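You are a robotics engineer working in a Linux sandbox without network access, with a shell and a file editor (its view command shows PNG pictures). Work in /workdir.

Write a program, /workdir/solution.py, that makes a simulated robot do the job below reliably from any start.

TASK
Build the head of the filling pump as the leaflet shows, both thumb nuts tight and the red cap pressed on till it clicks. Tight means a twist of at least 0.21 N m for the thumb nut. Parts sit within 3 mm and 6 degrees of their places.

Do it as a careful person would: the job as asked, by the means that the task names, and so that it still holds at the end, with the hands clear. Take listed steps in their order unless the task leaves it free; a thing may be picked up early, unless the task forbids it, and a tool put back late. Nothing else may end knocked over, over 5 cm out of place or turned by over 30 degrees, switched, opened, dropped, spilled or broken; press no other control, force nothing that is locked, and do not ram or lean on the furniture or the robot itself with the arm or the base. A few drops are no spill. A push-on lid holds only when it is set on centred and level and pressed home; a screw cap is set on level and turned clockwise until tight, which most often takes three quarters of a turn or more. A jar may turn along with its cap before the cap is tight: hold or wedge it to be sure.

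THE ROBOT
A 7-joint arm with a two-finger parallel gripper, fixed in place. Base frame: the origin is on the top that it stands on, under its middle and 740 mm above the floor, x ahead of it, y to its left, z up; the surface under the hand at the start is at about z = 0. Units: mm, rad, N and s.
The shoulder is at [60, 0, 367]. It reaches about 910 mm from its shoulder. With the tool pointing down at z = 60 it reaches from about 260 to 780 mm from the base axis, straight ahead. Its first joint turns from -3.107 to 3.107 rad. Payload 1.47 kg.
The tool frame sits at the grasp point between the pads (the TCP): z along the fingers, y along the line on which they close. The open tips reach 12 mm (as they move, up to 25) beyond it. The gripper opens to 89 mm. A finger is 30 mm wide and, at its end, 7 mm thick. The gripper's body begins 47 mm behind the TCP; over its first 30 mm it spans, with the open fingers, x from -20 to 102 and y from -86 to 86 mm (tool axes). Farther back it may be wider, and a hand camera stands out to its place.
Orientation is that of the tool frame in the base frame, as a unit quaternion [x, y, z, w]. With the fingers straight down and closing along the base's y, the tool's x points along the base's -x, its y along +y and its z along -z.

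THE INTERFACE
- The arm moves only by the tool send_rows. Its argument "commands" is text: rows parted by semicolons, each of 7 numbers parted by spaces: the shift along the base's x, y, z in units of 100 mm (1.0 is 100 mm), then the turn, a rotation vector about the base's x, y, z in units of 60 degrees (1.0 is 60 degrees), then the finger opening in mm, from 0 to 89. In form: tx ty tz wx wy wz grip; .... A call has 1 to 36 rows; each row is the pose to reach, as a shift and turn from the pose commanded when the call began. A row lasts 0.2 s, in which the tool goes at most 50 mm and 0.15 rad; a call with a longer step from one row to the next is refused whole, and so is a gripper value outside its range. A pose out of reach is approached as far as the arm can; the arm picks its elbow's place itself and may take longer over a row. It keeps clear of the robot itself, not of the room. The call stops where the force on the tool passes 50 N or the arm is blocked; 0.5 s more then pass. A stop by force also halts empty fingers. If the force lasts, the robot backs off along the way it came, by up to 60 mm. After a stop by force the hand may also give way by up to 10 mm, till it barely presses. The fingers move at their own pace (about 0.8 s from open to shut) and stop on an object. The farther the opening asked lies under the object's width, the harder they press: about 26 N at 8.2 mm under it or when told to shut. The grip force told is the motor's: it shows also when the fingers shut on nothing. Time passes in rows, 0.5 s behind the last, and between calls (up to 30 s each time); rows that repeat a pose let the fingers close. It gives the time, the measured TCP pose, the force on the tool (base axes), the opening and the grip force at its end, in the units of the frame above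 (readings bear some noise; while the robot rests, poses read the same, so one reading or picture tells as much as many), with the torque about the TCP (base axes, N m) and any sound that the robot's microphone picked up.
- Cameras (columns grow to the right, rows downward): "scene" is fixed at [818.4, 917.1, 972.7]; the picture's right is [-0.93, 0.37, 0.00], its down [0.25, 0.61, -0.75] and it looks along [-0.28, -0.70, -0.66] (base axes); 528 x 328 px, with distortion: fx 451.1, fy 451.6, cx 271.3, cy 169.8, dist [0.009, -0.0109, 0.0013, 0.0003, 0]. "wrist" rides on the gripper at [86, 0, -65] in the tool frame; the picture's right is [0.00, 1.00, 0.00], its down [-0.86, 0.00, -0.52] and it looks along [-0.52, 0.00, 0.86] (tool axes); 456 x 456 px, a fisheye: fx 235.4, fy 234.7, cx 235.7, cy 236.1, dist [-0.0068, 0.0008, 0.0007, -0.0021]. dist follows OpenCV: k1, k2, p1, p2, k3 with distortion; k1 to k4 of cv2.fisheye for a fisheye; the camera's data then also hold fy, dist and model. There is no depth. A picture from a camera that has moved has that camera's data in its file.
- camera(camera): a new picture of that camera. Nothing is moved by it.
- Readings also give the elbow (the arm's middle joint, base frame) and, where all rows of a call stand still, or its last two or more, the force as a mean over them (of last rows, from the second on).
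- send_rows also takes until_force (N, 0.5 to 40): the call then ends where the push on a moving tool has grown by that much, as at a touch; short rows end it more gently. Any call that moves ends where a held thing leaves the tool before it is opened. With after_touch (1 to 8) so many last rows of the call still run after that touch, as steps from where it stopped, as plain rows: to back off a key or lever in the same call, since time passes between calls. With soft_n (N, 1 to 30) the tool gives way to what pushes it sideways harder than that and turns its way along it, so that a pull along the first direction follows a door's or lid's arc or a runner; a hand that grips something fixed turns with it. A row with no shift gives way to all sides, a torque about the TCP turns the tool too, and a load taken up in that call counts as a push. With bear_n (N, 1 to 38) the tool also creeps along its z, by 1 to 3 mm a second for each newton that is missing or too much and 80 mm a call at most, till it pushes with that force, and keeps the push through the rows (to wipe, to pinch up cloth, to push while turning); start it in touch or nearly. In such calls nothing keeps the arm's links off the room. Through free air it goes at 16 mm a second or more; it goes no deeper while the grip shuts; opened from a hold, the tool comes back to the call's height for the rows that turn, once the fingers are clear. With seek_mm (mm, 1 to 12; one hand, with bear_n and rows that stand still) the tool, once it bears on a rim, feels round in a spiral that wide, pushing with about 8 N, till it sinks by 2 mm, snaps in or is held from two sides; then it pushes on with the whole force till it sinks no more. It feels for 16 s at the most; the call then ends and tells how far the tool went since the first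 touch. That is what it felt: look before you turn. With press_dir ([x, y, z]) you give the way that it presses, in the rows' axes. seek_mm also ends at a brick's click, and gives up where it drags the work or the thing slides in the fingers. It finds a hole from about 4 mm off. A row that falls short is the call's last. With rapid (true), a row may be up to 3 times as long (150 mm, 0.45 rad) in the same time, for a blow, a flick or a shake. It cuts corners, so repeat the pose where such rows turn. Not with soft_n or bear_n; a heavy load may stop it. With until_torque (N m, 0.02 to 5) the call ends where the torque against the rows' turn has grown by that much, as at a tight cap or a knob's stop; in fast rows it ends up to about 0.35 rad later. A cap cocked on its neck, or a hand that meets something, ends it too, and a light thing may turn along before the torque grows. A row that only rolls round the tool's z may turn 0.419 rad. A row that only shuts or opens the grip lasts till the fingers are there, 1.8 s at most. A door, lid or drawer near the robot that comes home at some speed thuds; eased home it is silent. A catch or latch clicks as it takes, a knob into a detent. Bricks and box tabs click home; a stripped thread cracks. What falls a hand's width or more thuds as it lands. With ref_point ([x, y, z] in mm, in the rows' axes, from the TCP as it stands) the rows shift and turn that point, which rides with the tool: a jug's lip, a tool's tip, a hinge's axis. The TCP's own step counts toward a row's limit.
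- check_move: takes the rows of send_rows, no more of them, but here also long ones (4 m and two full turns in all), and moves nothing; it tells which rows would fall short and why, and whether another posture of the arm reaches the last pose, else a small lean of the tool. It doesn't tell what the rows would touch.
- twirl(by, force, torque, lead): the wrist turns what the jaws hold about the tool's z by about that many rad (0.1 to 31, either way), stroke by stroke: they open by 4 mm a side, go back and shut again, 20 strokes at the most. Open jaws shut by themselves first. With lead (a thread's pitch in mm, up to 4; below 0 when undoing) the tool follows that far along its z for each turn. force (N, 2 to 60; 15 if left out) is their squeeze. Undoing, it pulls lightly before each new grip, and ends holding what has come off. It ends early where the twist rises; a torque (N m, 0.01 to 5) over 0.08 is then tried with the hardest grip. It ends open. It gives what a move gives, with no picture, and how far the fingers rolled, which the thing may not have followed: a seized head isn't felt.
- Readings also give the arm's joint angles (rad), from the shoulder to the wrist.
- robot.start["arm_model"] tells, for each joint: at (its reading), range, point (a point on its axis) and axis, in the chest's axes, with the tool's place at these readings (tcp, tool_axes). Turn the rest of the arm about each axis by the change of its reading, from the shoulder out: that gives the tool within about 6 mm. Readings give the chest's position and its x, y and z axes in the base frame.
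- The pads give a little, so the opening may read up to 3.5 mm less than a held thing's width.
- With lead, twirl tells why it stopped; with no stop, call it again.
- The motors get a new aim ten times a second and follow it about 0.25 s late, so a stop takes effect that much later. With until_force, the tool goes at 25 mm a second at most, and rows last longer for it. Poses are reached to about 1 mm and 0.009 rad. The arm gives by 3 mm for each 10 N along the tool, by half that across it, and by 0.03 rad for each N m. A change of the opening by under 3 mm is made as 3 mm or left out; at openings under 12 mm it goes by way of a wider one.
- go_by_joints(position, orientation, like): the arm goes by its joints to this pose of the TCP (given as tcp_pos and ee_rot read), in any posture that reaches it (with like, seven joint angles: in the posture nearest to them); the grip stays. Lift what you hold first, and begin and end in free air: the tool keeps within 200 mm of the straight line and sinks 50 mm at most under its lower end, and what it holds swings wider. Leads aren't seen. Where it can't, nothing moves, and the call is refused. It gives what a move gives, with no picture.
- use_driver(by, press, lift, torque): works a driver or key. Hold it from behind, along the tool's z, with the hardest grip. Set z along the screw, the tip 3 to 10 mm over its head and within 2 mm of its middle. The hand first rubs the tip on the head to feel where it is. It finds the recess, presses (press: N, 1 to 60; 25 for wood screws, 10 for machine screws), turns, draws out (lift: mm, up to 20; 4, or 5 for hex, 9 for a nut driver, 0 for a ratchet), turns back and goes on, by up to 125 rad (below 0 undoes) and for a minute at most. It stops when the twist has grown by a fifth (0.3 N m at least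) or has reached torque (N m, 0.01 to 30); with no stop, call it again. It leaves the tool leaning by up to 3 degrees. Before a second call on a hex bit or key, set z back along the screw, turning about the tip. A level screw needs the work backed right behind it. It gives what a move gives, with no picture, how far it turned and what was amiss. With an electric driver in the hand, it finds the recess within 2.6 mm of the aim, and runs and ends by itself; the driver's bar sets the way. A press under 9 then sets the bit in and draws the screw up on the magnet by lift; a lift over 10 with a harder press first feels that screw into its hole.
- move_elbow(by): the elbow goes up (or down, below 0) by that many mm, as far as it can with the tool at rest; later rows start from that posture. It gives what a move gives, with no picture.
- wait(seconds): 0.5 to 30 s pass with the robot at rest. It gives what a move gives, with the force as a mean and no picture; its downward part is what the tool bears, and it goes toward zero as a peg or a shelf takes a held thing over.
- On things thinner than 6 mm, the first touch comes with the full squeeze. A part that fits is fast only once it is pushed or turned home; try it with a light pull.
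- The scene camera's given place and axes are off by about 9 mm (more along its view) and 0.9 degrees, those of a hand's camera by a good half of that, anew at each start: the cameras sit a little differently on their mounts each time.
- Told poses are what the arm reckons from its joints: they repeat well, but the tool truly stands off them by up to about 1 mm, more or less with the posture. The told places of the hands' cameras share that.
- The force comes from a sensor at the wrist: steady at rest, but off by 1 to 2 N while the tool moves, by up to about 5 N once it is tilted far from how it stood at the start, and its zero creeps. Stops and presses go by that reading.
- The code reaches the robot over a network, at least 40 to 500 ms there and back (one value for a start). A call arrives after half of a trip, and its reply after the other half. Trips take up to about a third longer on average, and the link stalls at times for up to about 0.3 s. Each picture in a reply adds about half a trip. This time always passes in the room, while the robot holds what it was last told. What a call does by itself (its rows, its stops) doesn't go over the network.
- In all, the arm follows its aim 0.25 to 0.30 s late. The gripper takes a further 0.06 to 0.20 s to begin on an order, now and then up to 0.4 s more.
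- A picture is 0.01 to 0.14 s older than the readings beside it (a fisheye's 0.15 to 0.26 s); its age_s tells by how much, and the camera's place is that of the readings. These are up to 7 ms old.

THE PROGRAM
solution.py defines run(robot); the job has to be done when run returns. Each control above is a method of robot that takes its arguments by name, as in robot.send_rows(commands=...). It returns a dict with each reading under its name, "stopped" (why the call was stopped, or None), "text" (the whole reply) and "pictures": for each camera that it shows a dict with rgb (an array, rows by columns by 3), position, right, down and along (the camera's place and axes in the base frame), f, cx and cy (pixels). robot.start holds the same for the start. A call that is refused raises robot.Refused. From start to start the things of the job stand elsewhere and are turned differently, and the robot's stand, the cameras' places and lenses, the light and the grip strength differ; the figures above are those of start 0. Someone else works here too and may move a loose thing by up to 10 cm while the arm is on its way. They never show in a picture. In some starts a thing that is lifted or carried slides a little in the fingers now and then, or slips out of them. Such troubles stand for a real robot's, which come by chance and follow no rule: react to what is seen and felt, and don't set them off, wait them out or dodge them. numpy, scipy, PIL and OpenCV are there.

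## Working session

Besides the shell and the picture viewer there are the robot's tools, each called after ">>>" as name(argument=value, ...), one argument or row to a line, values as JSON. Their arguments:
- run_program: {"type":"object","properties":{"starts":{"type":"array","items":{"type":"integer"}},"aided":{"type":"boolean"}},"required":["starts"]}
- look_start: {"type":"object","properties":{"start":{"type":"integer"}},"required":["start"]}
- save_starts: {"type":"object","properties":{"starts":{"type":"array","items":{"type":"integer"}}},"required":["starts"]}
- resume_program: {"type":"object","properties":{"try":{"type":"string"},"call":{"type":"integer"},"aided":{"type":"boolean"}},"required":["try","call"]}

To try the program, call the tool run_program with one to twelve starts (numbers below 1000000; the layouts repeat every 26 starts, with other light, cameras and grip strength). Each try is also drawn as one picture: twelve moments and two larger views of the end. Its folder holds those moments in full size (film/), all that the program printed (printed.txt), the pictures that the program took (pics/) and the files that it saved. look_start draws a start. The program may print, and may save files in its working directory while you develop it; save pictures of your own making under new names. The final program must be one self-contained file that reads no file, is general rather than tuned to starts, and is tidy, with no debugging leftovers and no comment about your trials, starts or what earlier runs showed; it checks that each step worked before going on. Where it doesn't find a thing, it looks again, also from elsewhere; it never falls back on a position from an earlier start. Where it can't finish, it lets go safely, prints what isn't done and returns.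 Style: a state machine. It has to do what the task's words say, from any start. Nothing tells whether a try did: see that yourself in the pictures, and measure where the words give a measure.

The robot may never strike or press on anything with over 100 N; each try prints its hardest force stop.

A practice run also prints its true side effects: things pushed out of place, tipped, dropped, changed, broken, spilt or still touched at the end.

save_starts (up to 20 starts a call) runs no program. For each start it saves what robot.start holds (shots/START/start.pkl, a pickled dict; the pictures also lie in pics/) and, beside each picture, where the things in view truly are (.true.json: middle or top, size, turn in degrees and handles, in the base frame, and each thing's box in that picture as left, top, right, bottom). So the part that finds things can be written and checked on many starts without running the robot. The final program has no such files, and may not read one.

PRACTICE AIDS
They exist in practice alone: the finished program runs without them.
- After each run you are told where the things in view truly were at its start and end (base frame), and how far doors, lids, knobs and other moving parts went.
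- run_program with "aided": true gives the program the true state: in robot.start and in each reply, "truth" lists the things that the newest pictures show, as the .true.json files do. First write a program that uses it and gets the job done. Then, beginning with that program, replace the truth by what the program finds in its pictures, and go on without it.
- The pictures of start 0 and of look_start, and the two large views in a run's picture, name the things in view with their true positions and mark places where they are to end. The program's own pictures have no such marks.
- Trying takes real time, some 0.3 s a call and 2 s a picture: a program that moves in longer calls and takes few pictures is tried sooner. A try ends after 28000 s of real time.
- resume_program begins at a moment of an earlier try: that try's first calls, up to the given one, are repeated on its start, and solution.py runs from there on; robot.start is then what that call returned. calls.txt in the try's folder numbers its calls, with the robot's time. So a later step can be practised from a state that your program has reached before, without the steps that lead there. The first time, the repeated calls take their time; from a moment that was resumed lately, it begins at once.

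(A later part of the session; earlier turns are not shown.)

```bash
cd /workdir && ps aux | grep -E "t68|python" | grep -v grep | head; cat /tmp/a.txt | tail -5; cat /tmp/b.txt | tail -5; ls -la dev/hyp; wc -l src/*.py; ls runs | tail -20
```

```text
total 2912
drwxr-xr-x 2 agent agent 16384 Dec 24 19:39 .
drwxr-xr-x 4 agent agent  4096 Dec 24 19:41 ..
-rw-r--r-- 1 agent agent 36238 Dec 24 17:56 104_009.fit
-rw-r--r-- 1 agent agent 10623 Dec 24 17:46 104_009.pkl
-rw-r--r-- 1 agent agent  9328 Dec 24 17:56 104_012.fit
-rw-r--r-- 1 agent agent  2775 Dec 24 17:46 104_012.pkl
-rw-r--r-- 1 agent agent     5 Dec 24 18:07 104_020.add
-rw-r--r-- 1 agent agent 10004 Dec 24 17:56 104_020.fit
-rw-r--r-- 1 agent agent  5836 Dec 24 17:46 104_020.pkl
-rw-r--r-- 1 agent agent  9350 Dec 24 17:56 104_023.fit
-rw-r--r-- 1 agent agent  5836 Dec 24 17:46 104_023.pkl
-rw-r--r-- 1 agent agent  2157 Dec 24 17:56 104_066.fit
-rw-r--r-- 1 agent agent  2402 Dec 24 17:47 104_066.pkl
-rw-r--r-- 1 agent agent  9900 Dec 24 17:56 104_076.fit
-rw-r--r-- 1 agent agent  2964 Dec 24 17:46 104_076.pkl
-rw-r--r-- 1 agent agent   294 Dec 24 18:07 105_011.add
-rw-r--r-- 1 agent agent 10008 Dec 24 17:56 105_011.fit
-rw-r--r-- 1 agent agent  2964 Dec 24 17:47 105_011.pkl
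-rw-r--r-- 1 agent agent  9926 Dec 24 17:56 105_031.fit
-rw-r--r-- 1 agent agent  2960 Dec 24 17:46 105_031.pkl
-rw-r--r-- 1 agent agent  9926 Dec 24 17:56 105_042.fit
-rw-r--r-- 1 agent agent  2960 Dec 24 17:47 105_042.pkl
-rw-r--r-- 1 agent agent   290 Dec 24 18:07 105_052.add
-rw-r--r-- 1 agent agent  9966 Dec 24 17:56 105_052.fit
-rw-r--r-- 1 agent agent  2960 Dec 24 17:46 105_052.pkl
-rw-r--r-- 1 agent agent  9976 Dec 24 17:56 105_058.fit
-rw-r--r-- 1 agent agent  2960 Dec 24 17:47 105_058.pkl
-rw-r--r-- 1 agent agent  9976 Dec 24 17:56 105_064.fit
-rw-r--r-- 1 agent agent  2960 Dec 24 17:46 105_064.pkl
-rw-r--r-- 1 agent agent  1516 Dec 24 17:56 105_076.fit
-rw-r--r-- 1 agent agent  2402 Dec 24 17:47 105_076.pkl
-rw-r--r-- 1 agent agent   294 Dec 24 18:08 105_090.add
-rw-r--r-- 1 agent agent 10010 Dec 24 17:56 105_090.fit
-rw-r--r-- 1 agent agent  2964 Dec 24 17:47 105_090.pkl
-rw-r--r-- 1 agent agent   294 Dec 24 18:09 105_096.add
-rw-r--r-- 1 agent agent 10010 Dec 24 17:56 105_096.fit
-rw-r--r-- 1 agent agent  2964 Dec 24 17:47 105_096.pkl
-rw-r--r-- 1 agent agent   293 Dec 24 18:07 105_117.add
-rw-r--r-- 1 agent agent  9979 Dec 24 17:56 105_117.fit
-rw-r--r-- 1 agent agent  2963 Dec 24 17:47 105_117.pkl
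-rw-r--r-- 1 agent agent   293 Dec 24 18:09 105_126.add
-rw-r--r-- 1 agent agent  9999 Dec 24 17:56 105_126.fit
-rw-r--r-- 1 agent agent  2963 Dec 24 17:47 105_126.pkl
-rw-r--r-- 1 agent agent  7382 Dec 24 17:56 105_129.fit
-rw-r--r-- 1 agent agent  2211 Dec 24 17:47 105_129.pkl
-rw-r--r-- 1 agent agent  9343 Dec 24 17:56 105_132.fit
-rw-r--r-- 1 agent agent  2775 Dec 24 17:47 105_132.pkl
-rw-r--r-- 1 agent agent  8025 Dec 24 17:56 105_135.fit
-rw-r--r-- 1 agent agent  2399 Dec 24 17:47 105_135.pkl
-rw-r--r-- 1 agent agent  9995 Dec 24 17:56 106_009.fit
-rw-r--r-- 1 agent agent  2963 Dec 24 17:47 106_009.pkl
-rw-r--r-- 1 agent agent   294 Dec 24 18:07 106_017.add
-rw-r--r-- 1 agent agent 10008 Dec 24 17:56 106_017.fit
-rw-r--r-- 1 agent agent  2964 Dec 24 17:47 106_017.pkl
-rw-r--r-- 1 agent agent   328 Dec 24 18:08 106_027.add
-rw-r--r-- 1 agent agent  6074 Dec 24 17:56 106_027.fit
-rw-r--r-- 1 agent agent  2964 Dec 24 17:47 106_027.pkl
-rw-r--r-- 1 agent agent     5 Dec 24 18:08 106_056.add
-rw-r--r-- 1 agent agent  9979 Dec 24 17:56 106_056.fit
-rw-r--r-- 1 agent agent  4854 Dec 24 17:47 106_056.pkl
-rw-r--r-- 1 agent agent     5 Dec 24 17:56 106_059.fit
-rw-r--r-- 1 agent agent  2024 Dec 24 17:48 106_059.pkl
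-rw-r--r-- 1 agent agent     5 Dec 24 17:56 106_062.fit
-rw-r--r-- 1 agent agent  2024 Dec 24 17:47 106_062.pkl
-rw-r--r-- 1 agent agent   843 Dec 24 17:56 106_065.fit
-rw-r--r-- 1 agent agent  1272 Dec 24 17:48 106_065.pkl
-rw-r--r-- 1 agent agent   291 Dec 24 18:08 106_103.add
-rw-r--r-- 1 agent agent  9977 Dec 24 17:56 106_103.fit
-rw-r--r-- 1 agent agent  2961 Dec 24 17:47 106_103.pkl
-rw-r--r-- 1 agent agent   291 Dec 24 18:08 106_114.add
-rw-r--r-- 1 agent agent  9977 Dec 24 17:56 106_114.fit
-rw-r--r-- 1 agent agent  2961 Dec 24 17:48 106_114.pkl
-rw-r--r-- 1 agent agent  9977 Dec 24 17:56 106_117.fit
-rw-r--r-- 1 agent agent  2961 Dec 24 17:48 106_117.pkl
-rw-r--r-- 1 agent agent  9917 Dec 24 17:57 106_120.fit
-rw-r--r-- 1 agent agent  2961 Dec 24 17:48 106_120.pkl
-rw-r--r-- 1 agent agent  9946 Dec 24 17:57 107_009.fit
-rw-r--r-- 1 agent agent  2960 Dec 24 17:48 107_009.pkl
-rw-r--r-- 1 agent agent   294 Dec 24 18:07 107_014.add
-rw-r--r-- 1 agent agent 10000 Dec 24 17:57 107_014.fit
-rw-r--r-- 1 agent agent  2964 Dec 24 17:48 107_014.pkl
-rw-r--r-- 1 agent agent   294 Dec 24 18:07 107_022.add
-rw-r--r-- 1 agent agent 10008 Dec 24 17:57 107_022.fit
-rw-r--r-- 1 agent agent  2964 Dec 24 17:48 107_022.pkl
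-rw-r--r-- 1 agent agent 10005 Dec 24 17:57 107_028.fit
-rw-r--r-- 1 agent agent  2964 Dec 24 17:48 107_028.pkl
-rw-r--r-- 1 agent agent 10010 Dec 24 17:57 107_031.fit
-rw-r--r-- 1 agent agent  2964 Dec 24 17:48 107_031.pkl
-rw-r--r-- 1 agent agent  9976 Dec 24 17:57 107_034.fit
-rw-r--r-- 1 agent agent  2964 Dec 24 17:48 107_034.pkl
-rw-r--r-- 1 agent agent  9990 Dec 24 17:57 107_037.fit
-rw-r--r-- 1 agent agent  2964 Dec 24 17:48 107_037.pkl
-rw-r--r-- 1 agent agent  9976 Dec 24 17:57 107_047.fit
-rw-r--r-- 1 agent agent  2960 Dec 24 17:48 107_047.pkl
-rw-r--r-- 1 agent agent     5 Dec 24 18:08 107_071.add
-rw-r--r-- 1 agent agent     5 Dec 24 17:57 107_071.fit
-rw-r--r-- 1 agent agent  2966 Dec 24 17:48 107_071.pkl
-rw-r--r-- 1 agent agent     5 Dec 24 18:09 107_074.add
-rw-r--r-- 1 agent agent  1496 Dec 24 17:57 107_074.fit
-rw-r--r-- 1 agent agent  2778 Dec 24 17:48 107_074.pkl
-rw-r--r-- 1 agent agent  2752 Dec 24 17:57 107_077.fit
-rw-r--r-- 1 agent agent  2966 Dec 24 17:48 107_077.pkl
-rw-r--r-- 1 agent agent     5 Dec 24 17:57 107_080.fit
-rw-r--r-- 1 agent agent  2778 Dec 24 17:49 107_080.pkl
-rw-r--r-- 1 agent agent  3447 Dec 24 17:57 107_085.fit
-rw-r--r-- 1 agent agent  1083 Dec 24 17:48 107_085.pkl
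-rw-r--r-- 1 agent agent  9990 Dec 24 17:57 107_091.fit
-rw-r--r-- 1 agent agent  2964 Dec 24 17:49 107_091.pkl
-rw-r--r-- 1 agent agent  9972 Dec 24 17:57 108_009.fit
-rw-r--r-- 1 agent agent  3345 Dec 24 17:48 108_009.pkl
-rw-r--r-- 1 agent agent  6709 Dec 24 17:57 108_018.fit
-rw-r--r-- 1 agent agent  2964 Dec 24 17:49 108_018.pkl
-rw-r--r-- 1 agent agent     5 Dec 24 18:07 108_026.add
-rw-r--r-- 1 agent agent  4768 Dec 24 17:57 108_026.fit
-rw-r--r-- 1 agent agent  2964 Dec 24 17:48 108_026.pkl
-rw-r--r-- 1 agent agent  9986 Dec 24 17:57 108_029.fit
-rw-r--r-- 1 agent agent  2964 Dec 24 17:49 108_029.pkl
-rw-r--r-- 1 agent agent  9990 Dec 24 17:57 108_033.fit
-rw-r--r-- 1 agent agent  2964 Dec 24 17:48 108_033.pkl
-rw-r--r-- 1 agent agent   328 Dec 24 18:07 108_043.add
-rw-r--r-- 1 agent agent  6714 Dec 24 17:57 108_043.fit
-rw-r--r-- 1 agent agent  2964 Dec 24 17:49 108_043.pkl
-rw-r--r-- 1 agent agent     5 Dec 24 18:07 108_053.add
-rw-r--r-- 1 agent agent  9976 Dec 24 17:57 108_053.fit
-rw-r--r-- 1 agent agent  2960 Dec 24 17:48 108_053.pkl
-rw-r--r-- 1 agent agent  9936 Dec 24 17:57 108_065.fit
-rw-r--r-- 1 agent agent  2960 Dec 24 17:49 108_065.pkl
-rw-r--r-- 1 agent agent  8672 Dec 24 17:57 108_069.fit
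-rw-r--r-- 1 agent agent  2960 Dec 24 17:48 108_069.pkl
-rw-r--r-- 1 agent agent  3469 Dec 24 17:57 108_073.fit
-rw-r--r-- 1 agent agent  1083 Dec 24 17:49 108_073.pkl
-rw-r--r-- 1 agent agent  8020 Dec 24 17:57 108_082.fit
-rw-r--r-- 1 agent agent  2960 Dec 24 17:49 108_082.pkl
-rw-r--r-- 1 agent agent  9976 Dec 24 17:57 108_088.fit
-rw-r--r-- 1 agent agent  2960 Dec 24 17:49 108_088.pkl
-rw-r--r-- 1 agent agent 19844 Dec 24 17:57 108_093.fit
-rw-r--r-- 1 agent agent  5833 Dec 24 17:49 108_093.pkl
-rw-r--r-- 1 agent agent   858 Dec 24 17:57 108_103.fit
-rw-r--r-- 1 agent agent   891 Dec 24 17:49 108_103.pkl
-rw-r--r-- 1 agent agent  9356 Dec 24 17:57 108_117.fit
-rw-r--r-- 1 agent agent  2964 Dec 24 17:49 108_117.pkl
-rw-r--r-- 1 agent agent  9990 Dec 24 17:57 108_143.fit
-rw-r--r-- 1 agent agent  2963 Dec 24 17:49 108_143.pkl
-rw-r--r-- 1 agent agent  9977 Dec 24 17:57 108_155.fit
-rw-r--r-- 1 agent agent  2961 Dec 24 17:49 108_155.pkl
-rw-r--r-- 1 agent agent 26499 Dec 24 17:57 109_009.fit
-rw-r--r-- 1 agent agent  7727 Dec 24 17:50 109_009.pkl
-rw-r--r-- 1 agent agent  9994 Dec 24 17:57 109_012.fit
-rw-r--r-- 1 agent agent  3350 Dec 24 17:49 109_012.pkl
-rw-r--r-- 1 agent agent 16642 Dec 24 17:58 109_015.fit
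-rw-r--r-- 1 agent agent  4854 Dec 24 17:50 109_015.pkl
-rw-r--r-- 1 agent agent  9340 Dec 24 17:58 109_018.fit
-rw-r--r-- 1 agent agent  2775 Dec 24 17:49 109_018.pkl
-rw-r--r-- 1 agent agent   328 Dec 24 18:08 109_030.add
-rw-r--r-- 1 agent agent  6658 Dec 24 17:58 109_030.fit
-rw-r--r-- 1 agent agent  2964 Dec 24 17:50 109_030.pkl
-rw-r--r-- 1 agent agent  9976 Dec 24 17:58 109_045.fit
-rw-r--r-- 1 agent agent  2960 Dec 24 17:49 109_045.pkl
-rw-r--r-- 1 agent agent  9926 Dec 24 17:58 109_060.fit
-rw-r--r-- 1 agent agent  2960 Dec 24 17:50 109_060.pkl
-rw-r--r-- 1 agent agent   294 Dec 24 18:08 109_074.add
-rw-r--r-- 1 agent agent  6688 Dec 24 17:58 109_074.fit
-rw-r--r-- 1 agent agent  2024 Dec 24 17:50 109_074.pkl
-rw-r--r-- 1 agent agent   294 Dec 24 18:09 109_080.add
-rw-r--r-- 1 agent agent  6680 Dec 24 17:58 109_080.fit
-rw-r--r-- 1 agent agent  2024 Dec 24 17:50 109_080.pkl
-rw-r--r-- 1 agent agent  6630 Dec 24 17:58 109_083.fit
-rw-r--r-- 1 agent agent  2024 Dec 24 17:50 109_083.pkl
-rw-r--r-- 1 agent agent   293 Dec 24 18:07 109_110.add
-rw-r--r-- 1 agent agent  9990 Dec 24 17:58 109_110.fit
-rw-r--r-- 1 agent agent  2963 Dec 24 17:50 109_110.pkl
-rw-r--r-- 1 agent agent  9996 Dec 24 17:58 109_113.fit
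-rw-r--r-- 1 agent agent  2963 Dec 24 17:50 109_113.pkl
-rw-r--r-- 1 agent agent  9981 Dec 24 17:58 109_116.fit
-rw-r--r-- 1 agent agent  2963 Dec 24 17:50 109_116.pkl
-rw-r--r-- 1 agent agent  6719 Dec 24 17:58 109_119.fit
-rw-r--r-- 1 agent agent  2963 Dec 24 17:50 109_119.pkl
-rw-r--r-- 1 agent agent  9994 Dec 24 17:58 110_009.fit
-rw-r--r-- 1 agent agent  2963 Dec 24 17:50 110_009.pkl
-rw-r--r-- 1 agent agent   294 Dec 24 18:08 110_014.add
-rw-r--r-- 1 agent agent  8038 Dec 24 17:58 110_014.fit
-rw-r--r-- 1 agent agent  2964 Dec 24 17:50 110_014.pkl
-rw-r--r-- 1 agent agent  9936 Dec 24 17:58 110_040.fit
-rw-r--r-- 1 agent agent  2960 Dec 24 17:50 110_040.pkl
-rw-r--r-- 1 agent agent  9976 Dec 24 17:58 110_046.fit
-rw-r--r-- 1 agent agent  2960 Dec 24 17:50 110_046.pkl
-rw-r--r-- 1 agent agent   294 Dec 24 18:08 110_067.add
-rw-r--r-- 1 agent agent  2165 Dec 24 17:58 110_067.fit
-rw-r--r-- 1 agent agent  2964 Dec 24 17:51 110_067.pkl
-rw-r--r-- 1 agent agent   294 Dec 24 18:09 110_070.add
-rw-r--r-- 1 agent agent  8048 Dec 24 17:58 110_070.fit
-rw-r--r-- 1 agent agent  2964 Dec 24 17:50 110_070.pkl
-rw-r--r-- 1 agent agent  5432 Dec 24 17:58 110_073.fit
-rw-r--r-- 1 agent agent  2964 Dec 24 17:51 110_073.pkl
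-rw-r--r-- 1 agent agent  6086 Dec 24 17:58 110_076.fit
-rw-r--r-- 1 agent agent  2964 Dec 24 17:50 110_076.pkl
-rw-r--r-- 1 agent agent   291 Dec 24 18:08 110_098.add
-rw-r--r-- 1 agent agent  9977 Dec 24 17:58 110_098.fit
-rw-r--r-- 1 agent agent  2961 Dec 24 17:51 110_098.pkl
-rw-r--r-- 1 agent agent 11971 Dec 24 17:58 111_009.fit
-rw-r--r-- 1 agent agent  5048 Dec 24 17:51 111_009.pkl
-rw-r--r-- 1 agent agent 18767 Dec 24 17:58 111_012.fit
-rw-r--r-- 1 agent agent  5836 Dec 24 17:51 111_012.pkl
-rw-r--r-- 1 agent agent  9344 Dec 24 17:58 111_015.fit
-rw-r--r-- 1 agent agent  2775 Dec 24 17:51 111_015.pkl
-rw-r--r-- 1 agent agent   294 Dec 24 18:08 111_024.add
-rw-r--r-- 1 agent agent 19857 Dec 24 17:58 111_024.fit
-rw-r--r-- 1 agent agent  5836 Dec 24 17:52 111_024.pkl
-rw-r--r-- 1 agent agent   294 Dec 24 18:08 111_034.add
-rw-r--r-- 1 agent agent  9990 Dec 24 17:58 111_034.fit
-rw-r--r-- 1 agent agent  2964 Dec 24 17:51 111_034.pkl
-rw-r--r-- 1 agent agent 10010 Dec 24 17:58 111_037.fit
-rw-r--r-- 1 agent agent  2964 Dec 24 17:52 111_037.pkl
-rw-r--r-- 1 agent agent 10004 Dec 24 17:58 111_040.fit
-rw-r--r-- 1 agent agent  2964 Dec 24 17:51 111_040.pkl
-rw-r--r-- 1 agent agent   290 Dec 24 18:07 111_054.add
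-rw-r--r-- 1 agent agent 19860 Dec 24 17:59 111_054.fit
-rw-r--r-- 1 agent agent  5832 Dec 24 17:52 111_054.pkl
-rw-r--r-- 1 agent agent  9976 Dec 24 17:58 111_057.fit
-rw-r--r-- 1 agent agent  2960 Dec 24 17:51 111_057.pkl
-rw-r--r-- 1 agent agent  9976 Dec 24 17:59 111_060.fit
-rw-r--r-- 1 agent agent  2960 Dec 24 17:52 111_060.pkl
-rw-r--r-- 1 agent agent  6656 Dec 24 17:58 111_063.fit
-rw-r--r-- 1 agent agent  2960 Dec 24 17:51 111_063.pkl
-rw-r--r-- 1 agent agent   290 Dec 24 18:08 111_098.add
-rw-r--r-- 1 agent agent  9956 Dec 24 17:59 111_098.fit
-rw-r--r-- 1 agent agent  2960 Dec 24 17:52 111_098.pkl
-rw-r--r-- 1 agent agent  3427 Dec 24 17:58 111_102.fit
-rw-r--r-- 1 agent agent  1083 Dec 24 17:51 111_102.pkl
-rw-r--r-- 1 agent agent  9950 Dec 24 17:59 111_127.fit
-rw-r--r-- 1 agent agent  2964 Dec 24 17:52 111_127.pkl
-rw-r--r-- 1 agent agent   858 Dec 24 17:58 111_138.fit
-rw-r--r-- 1 agent agent  1079 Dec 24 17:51 111_138.pkl
-rw-r--r-- 1 agent agent 28939 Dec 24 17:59 112_009.fit
-rw-r--r-- 1 agent agent  8514 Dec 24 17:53 112_009.pkl
-rw-r--r-- 1 agent agent 19838 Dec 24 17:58 112_012.fit
-rw-r--r-- 1 agent agent  5832 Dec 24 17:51 112_012.pkl
-rw-r--r-- 1 agent agent  9976 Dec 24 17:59 112_015.fit
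-rw-r--r-- 1 agent agent  2960 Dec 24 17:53 112_015.pkl
-rw-r--r-- 1 agent agent   294 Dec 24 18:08 112_024.add
-rw-r--r-- 1 agent agent 10008 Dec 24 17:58 112_024.fit
-rw-r--r-- 1 agent agent  2964 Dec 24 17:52 112_024.pkl
-rw-r--r-- 1 agent agent   328 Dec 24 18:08 112_032.add
-rw-r--r-- 1 agent agent  6670 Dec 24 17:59 112_032.fit
-rw-r--r-- 1 agent agent  2964 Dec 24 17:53 112_032.pkl
-rw-r--r-- 1 agent agent  6740 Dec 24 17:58 112_036.fit
-rw-r--r-- 1 agent agent  2964 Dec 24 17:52 112_036.pkl
-rw-r--r-- 1 agent agent   863 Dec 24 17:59 112_039.fit
-rw-r--r-- 1 agent agent  2964 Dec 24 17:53 112_039.pkl
-rw-r--r-- 1 agent agent  2155 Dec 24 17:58 112_057.fit
-rw-r--r-- 1 agent agent  2960 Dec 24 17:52 112_057.pkl
-rw-r--r-- 1 agent agent  6064 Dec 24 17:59 112_060.fit
-rw-r--r-- 1 agent agent  2960 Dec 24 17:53 112_060.pkl
-rw-r--r-- 1 agent agent  9976 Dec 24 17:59 112_063.fit
-rw-r--r-- 1 agent agent  2960 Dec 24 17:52 112_063.pkl
-rw-r--r-- 1 agent agent 19734 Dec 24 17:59 112_066.fit
-rw-r--r-- 1 agent agent  5833 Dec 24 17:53 112_066.pkl
-rw-r--r-- 1 agent agent  9976 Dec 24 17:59 112_075.fit
-rw-r--r-- 1 agent agent  2960 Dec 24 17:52 112_075.pkl
-rw-r--r-- 1 agent agent  9976 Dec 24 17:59 112_078.fit
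-rw-r--r-- 1 agent agent  2960 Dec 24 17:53 112_078.pkl
-rw-r--r-- 1 agent agent   290 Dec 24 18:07 112_081.add
-rw-r--r-- 1 agent agent  9976 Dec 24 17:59 112_081.fit
-rw-r--r-- 1 agent agent  2960 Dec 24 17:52 112_081.pkl
-rw-r--r-- 1 agent agent  6064 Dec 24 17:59 112_088.fit
-rw-r--r-- 1 agent agent  2960 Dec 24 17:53 112_088.pkl
-rw-r--r-- 1 agent agent  9976 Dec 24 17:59 112_096.fit
-rw-r--r-- 1 agent agent  2960 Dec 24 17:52 112_096.pkl
-rw-r--r-- 1 agent agent   290 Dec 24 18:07 112_099.add
-rw-r--r-- 1 agent agent  9976 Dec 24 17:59 112_099.fit
-rw-r--r-- 1 agent agent  2960 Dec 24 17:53 112_099.pkl
-rw-r--r-- 1 agent agent     5 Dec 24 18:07 112_109.add
-rw-r--r-- 1 agent agent  8020 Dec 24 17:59 112_109.fit
-rw-r--r-- 1 agent agent  2960 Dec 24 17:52 112_109.pkl
-rw-r--r-- 1 agent agent  7368 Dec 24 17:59 112_112.fit
-rw-r--r-- 1 agent agent  2960 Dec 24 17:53 112_112.pkl
-rw-r--r-- 1 agent agent 24740 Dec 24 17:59 113_009.fit
-rw-r--r-- 1 agent agent 10991 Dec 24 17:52 113_009.pkl
-rw-r--r-- 1 agent agent  9994 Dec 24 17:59 113_012.fit
-rw-r--r-- 1 agent agent  4489 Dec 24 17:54 113_012.pkl
-rw-r--r-- 1 agent agent 16608 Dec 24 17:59 113_015.fit
-rw-r--r-- 1 agent agent  4855 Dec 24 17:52 113_015.pkl
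-rw-r--r-- 1 agent agent 19754 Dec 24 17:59 113_018.fit
-rw-r--r-- 1 agent agent  5833 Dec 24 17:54 113_018.pkl
-rw-r--r-- 1 agent agent 19831 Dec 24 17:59 113_030.fit
-rw-r--r-- 1 agent agent  5833 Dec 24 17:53 113_030.pkl
-rw-r--r-- 1 agent agent   294 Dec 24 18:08 113_033.add
-rw-r--r-- 1 agent agent  7393 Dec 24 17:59 113_033.fit
-rw-r--r-- 1 agent agent  2964 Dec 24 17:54 113_033.pkl
-rw-r--r-- 1 agent agent 10010 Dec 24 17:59 113_036.fit
-rw-r--r-- 1 agent agent  2964 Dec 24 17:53 113_036.pkl
-rw-r--r-- 1 agent agent  9930 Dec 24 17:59 113_039.fit
-rw-r--r-- 1 agent agent  2964 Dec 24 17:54 113_039.pkl
-rw-r--r-- 1 agent agent 10005 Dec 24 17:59 113_046.fit
-rw-r--r-- 1 agent agent  2964 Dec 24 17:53 113_046.pkl
-rw-r--r-- 1 agent agent 10010 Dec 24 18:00 113_049.fit
-rw-r--r-- 1 agent agent  2964 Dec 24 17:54 113_049.pkl
-rw-r--r-- 1 agent agent  7384 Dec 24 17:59 113_052.fit
-rw-r--r-- 1 agent agent  2964 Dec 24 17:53 113_052.pkl
-rw-r--r-- 1 agent agent  9972 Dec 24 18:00 113_055.fit
-rw-r--r-- 1 agent agent  2964 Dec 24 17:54 113_055.pkl
-rw-r--r-- 1 agent agent   290 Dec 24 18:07 113_075.add
-rw-r--r-- 1 agent agent  9314 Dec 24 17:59 113_075.fit
-rw-r--r-- 1 agent agent  2960 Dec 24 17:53 113_075.pkl
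-rw-r--r-- 1 agent agent  9976 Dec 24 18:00 113_078.fit
-rw-r--r-- 1 agent agent  2960 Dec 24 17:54 113_078.pkl
-rw-r--r-- 1 agent agent  9976 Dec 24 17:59 113_083.fit
-rw-r--r-- 1 agent agent  2960 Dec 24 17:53 113_083.pkl
-rw-r--r-- 1 agent agent 19854 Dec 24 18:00 114_009.fit
-rw-r--r-- 1 agent agent  5832 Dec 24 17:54 114_009.pkl
-rw-r--r-- 1 agent agent  9966 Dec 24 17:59 114_012.fit
-rw-r--r-- 1 agent agent  2960 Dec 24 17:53 114_012.pkl
-rw-r--r-- 1 agent agent   294 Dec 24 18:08 114_020.add
-rw-r--r-- 1 agent agent 10010 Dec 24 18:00 114_020.fit
-rw-r--r-- 1 agent agent  2964 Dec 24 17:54 114_020.pkl
-rw-r--r-- 1 agent agent  6730 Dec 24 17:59 114_030.fit
-rw-r--r-- 1 agent agent  2964 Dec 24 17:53 114_030.pkl
-rw-r--r-- 1 agent agent 10008 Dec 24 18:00 114_036.fit
-rw-r--r-- 1 agent agent  2964 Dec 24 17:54 114_036.pkl
-rw-r--r-- 1 agent agent 10007 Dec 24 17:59 114_039.fit
-rw-r--r-- 1 agent agent  2964 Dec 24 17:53 114_039.pkl
-rw-r--r-- 1 agent agent 10007 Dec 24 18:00 114_042.fit
-rw-r--r-- 1 agent agent  2964 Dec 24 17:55 114_042.pkl
-rw-r--r-- 1 agent agent 10006 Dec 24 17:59 114_045.fit
-rw-r--r-- 1 agent agent  2964 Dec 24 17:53 114_045.pkl
-rw-r--r-- 1 agent agent  9976 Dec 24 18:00 114_050.fit
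-rw-r--r-- 1 agent agent  2960 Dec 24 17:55 114_050.pkl
-rw-r--r-- 1 agent agent  9956 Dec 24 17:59 114_056.fit
-rw-r--r-- 1 agent agent  2960 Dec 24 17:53 114_056.pkl
-rw-r--r-- 1 agent agent   293 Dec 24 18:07 114_106.add
-rw-r--r-- 1 agent agent  9985 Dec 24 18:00 114_106.fit
-rw-r--r-- 1 agent agent  2963 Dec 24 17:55 114_106.pkl
-rw-r--r-- 1 agent agent  9997 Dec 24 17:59 114_110.fit
-rw-r--r-- 1 agent agent  2963 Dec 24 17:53 114_110.pkl
-rw-r--r-- 1 agent agent  9999 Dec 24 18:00 114_115.fit
-rw-r--r-- 1 agent agent  2963 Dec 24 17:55 114_115.pkl
-rw-r--r-- 1 agent agent 10003 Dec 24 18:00 114_119.fit
-rw-r--r-- 1 agent agent  2963 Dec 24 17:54 114_119.pkl
-rw-r--r-- 1 agent agent  9936 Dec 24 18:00 115_009.fit
-rw-r--r-- 1 agent agent  2960 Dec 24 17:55 115_009.pkl
-rw-r--r-- 1 agent agent     5 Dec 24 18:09 115_014.add
-rw-r--r-- 1 agent agent  4776 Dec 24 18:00 115_014.fit
-rw-r--r-- 1 agent agent  2964 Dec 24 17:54 115_014.pkl
-rw-r--r-- 1 agent agent   294 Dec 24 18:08 115_025.add
-rw-r--r-- 1 agent agent 10010 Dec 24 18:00 115_025.fit
-rw-r--r-- 1 agent agent  2964 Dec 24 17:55 115_025.pkl
-rw-r--r-- 1 agent agent 10001 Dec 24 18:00 115_033.fit
-rw-r--r-- 1 agent agent  2964 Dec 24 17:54 115_033.pkl
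-rw-r--r-- 1 agent agent 10005 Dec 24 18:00 115_036.fit
-rw-r--r-- 1 agent agent  2964 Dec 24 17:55 115_036.pkl
-rw-r--r-- 1 agent agent 10010 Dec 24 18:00 115_039.fit
-rw-r--r-- 1 agent agent  2964 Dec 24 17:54 115_039.pkl
-rw-r--r-- 1 agent agent 10000 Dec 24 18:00 115_042.fit
-rw-r--r-- 1 agent agent  2964 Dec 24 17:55 115_042.pkl
-rw-r--r-- 1 agent agent  9956 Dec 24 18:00 115_052.fit
-rw-r--r-- 1 agent agent  2960 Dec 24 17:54 115_052.pkl
-rw-r--r-- 1 agent agent  9946 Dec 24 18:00 115_062.fit
-rw-r--r-- 1 agent agent  2960 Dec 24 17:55 115_062.pkl
-rw-r--r-- 1 agent agent  9970 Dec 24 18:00 115_083.fit
-rw-r--r-- 1 agent agent  2964 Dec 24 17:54 115_083.pkl
-rw-r--r-- 1 agent agent  9984 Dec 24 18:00 115_099.fit
-rw-r--r-- 1 agent agent  2963 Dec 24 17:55 115_099.pkl
-rw-r--r-- 1 agent agent   293 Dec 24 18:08 115_111.add
-rw-r--r-- 1 agent agent  9973 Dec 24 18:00 115_111.fit
-rw-r--r-- 1 agent agent  2963 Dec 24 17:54 115_111.pkl
-rw-r--r-- 1 agent agent   293 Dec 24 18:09 115_114.add
-rw-r--r-- 1 agent agent  9335 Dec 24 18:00 115_114.fit
-rw-r--r-- 1 agent agent  2775 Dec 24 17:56 115_114.pkl
-rw-r--r-- 1 agent agent  9991 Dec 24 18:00 115_117.fit
-rw-r--r-- 1 agent agent  2963 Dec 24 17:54 115_117.pkl
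-rw-r--r-- 1 agent agent  9340 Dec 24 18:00 115_120.fit
-rw-r--r-- 1 agent agent  2775 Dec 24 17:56 115_120.pkl
-rw-r--r-- 1 agent agent   356 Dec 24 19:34 mount104.pkl
-rw-r--r-- 1 agent agent   356 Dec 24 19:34 mount105.pkl
-rw-r--r-- 1 agent agent   356 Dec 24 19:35 mount106.pkl
-rw-r--r-- 1 agent agent   356 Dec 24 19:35 mount107.pkl
-rw-r--r-- 1 agent agent   356 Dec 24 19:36 mount108.pkl
-rw-r--r-- 1 agent agent   356 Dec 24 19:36 mount109.pkl
-rw-r--r-- 1 agent agent   356 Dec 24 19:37 mount110.pkl
-rw-r--r-- 1 agent agent   356 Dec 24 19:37 mount111.pkl
-rw-r--r-- 1 agent agent   356 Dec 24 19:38 mount112.pkl
-rw-r--r-- 1 agent agent   356 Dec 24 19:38 mount113.pkl
-rw-r--r-- 1 agent agent   356 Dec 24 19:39 mount114.pkl
-rw-r--r-- 1 agent agent   356 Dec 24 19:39 mount115.pkl
-rw-r--r-- 1 agent agent   356 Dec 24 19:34 mount116.pkl
-rw-r--r-- 1 agent agent   356 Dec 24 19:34 mount117.pkl
-rw-r--r-- 1 agent agent   356 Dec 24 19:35 mount118.pkl
-rw-r--r-- 1 agent agent   356 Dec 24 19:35 mount119.pkl
-rw-r--r-- 1 agent agent   356 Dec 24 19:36 mount120.pkl
-rw-r--r-- 1 agent agent   356 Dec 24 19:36 mount121.pkl
-rw-r--r-- 1 agent agent   356 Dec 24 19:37 mount122.pkl
-rw-r--r-- 1 agent agent   356 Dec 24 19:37 mount123.pkl
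-rw-r--r-- 1 agent agent   356 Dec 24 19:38 mount124.pkl
-rw-r--r-- 1 agent agent   356 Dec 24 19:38 mount125.pkl
-rw-r--r-- 1 agent agent   356 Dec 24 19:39 mount126.pkl
-rw-r--r-- 1 agent agent   356 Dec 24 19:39 mount127.pkl
   10 src/00_head.py
  238 src/10_geometry.py
   71 src/15_shapes.py
  130 src/17_parts.py
  210 src/20_view.py
  207 src/25_finding.py
   69 src/30_kinematics.py
   78 src/40_arm.py
  223 src/50_planner.py
  169 src/55_table.py
  434 src/60_assembly.py
 1839 total
017_start108
017_start109
017_start110
017_start111
017_start112
017_start113
017_start114
017_start115
018_start116
018_start117
018_start118
018_start119
018_start120
018_start121
018_start122
018_start123
018_start124
018_start125
018_start126
018_start127
```

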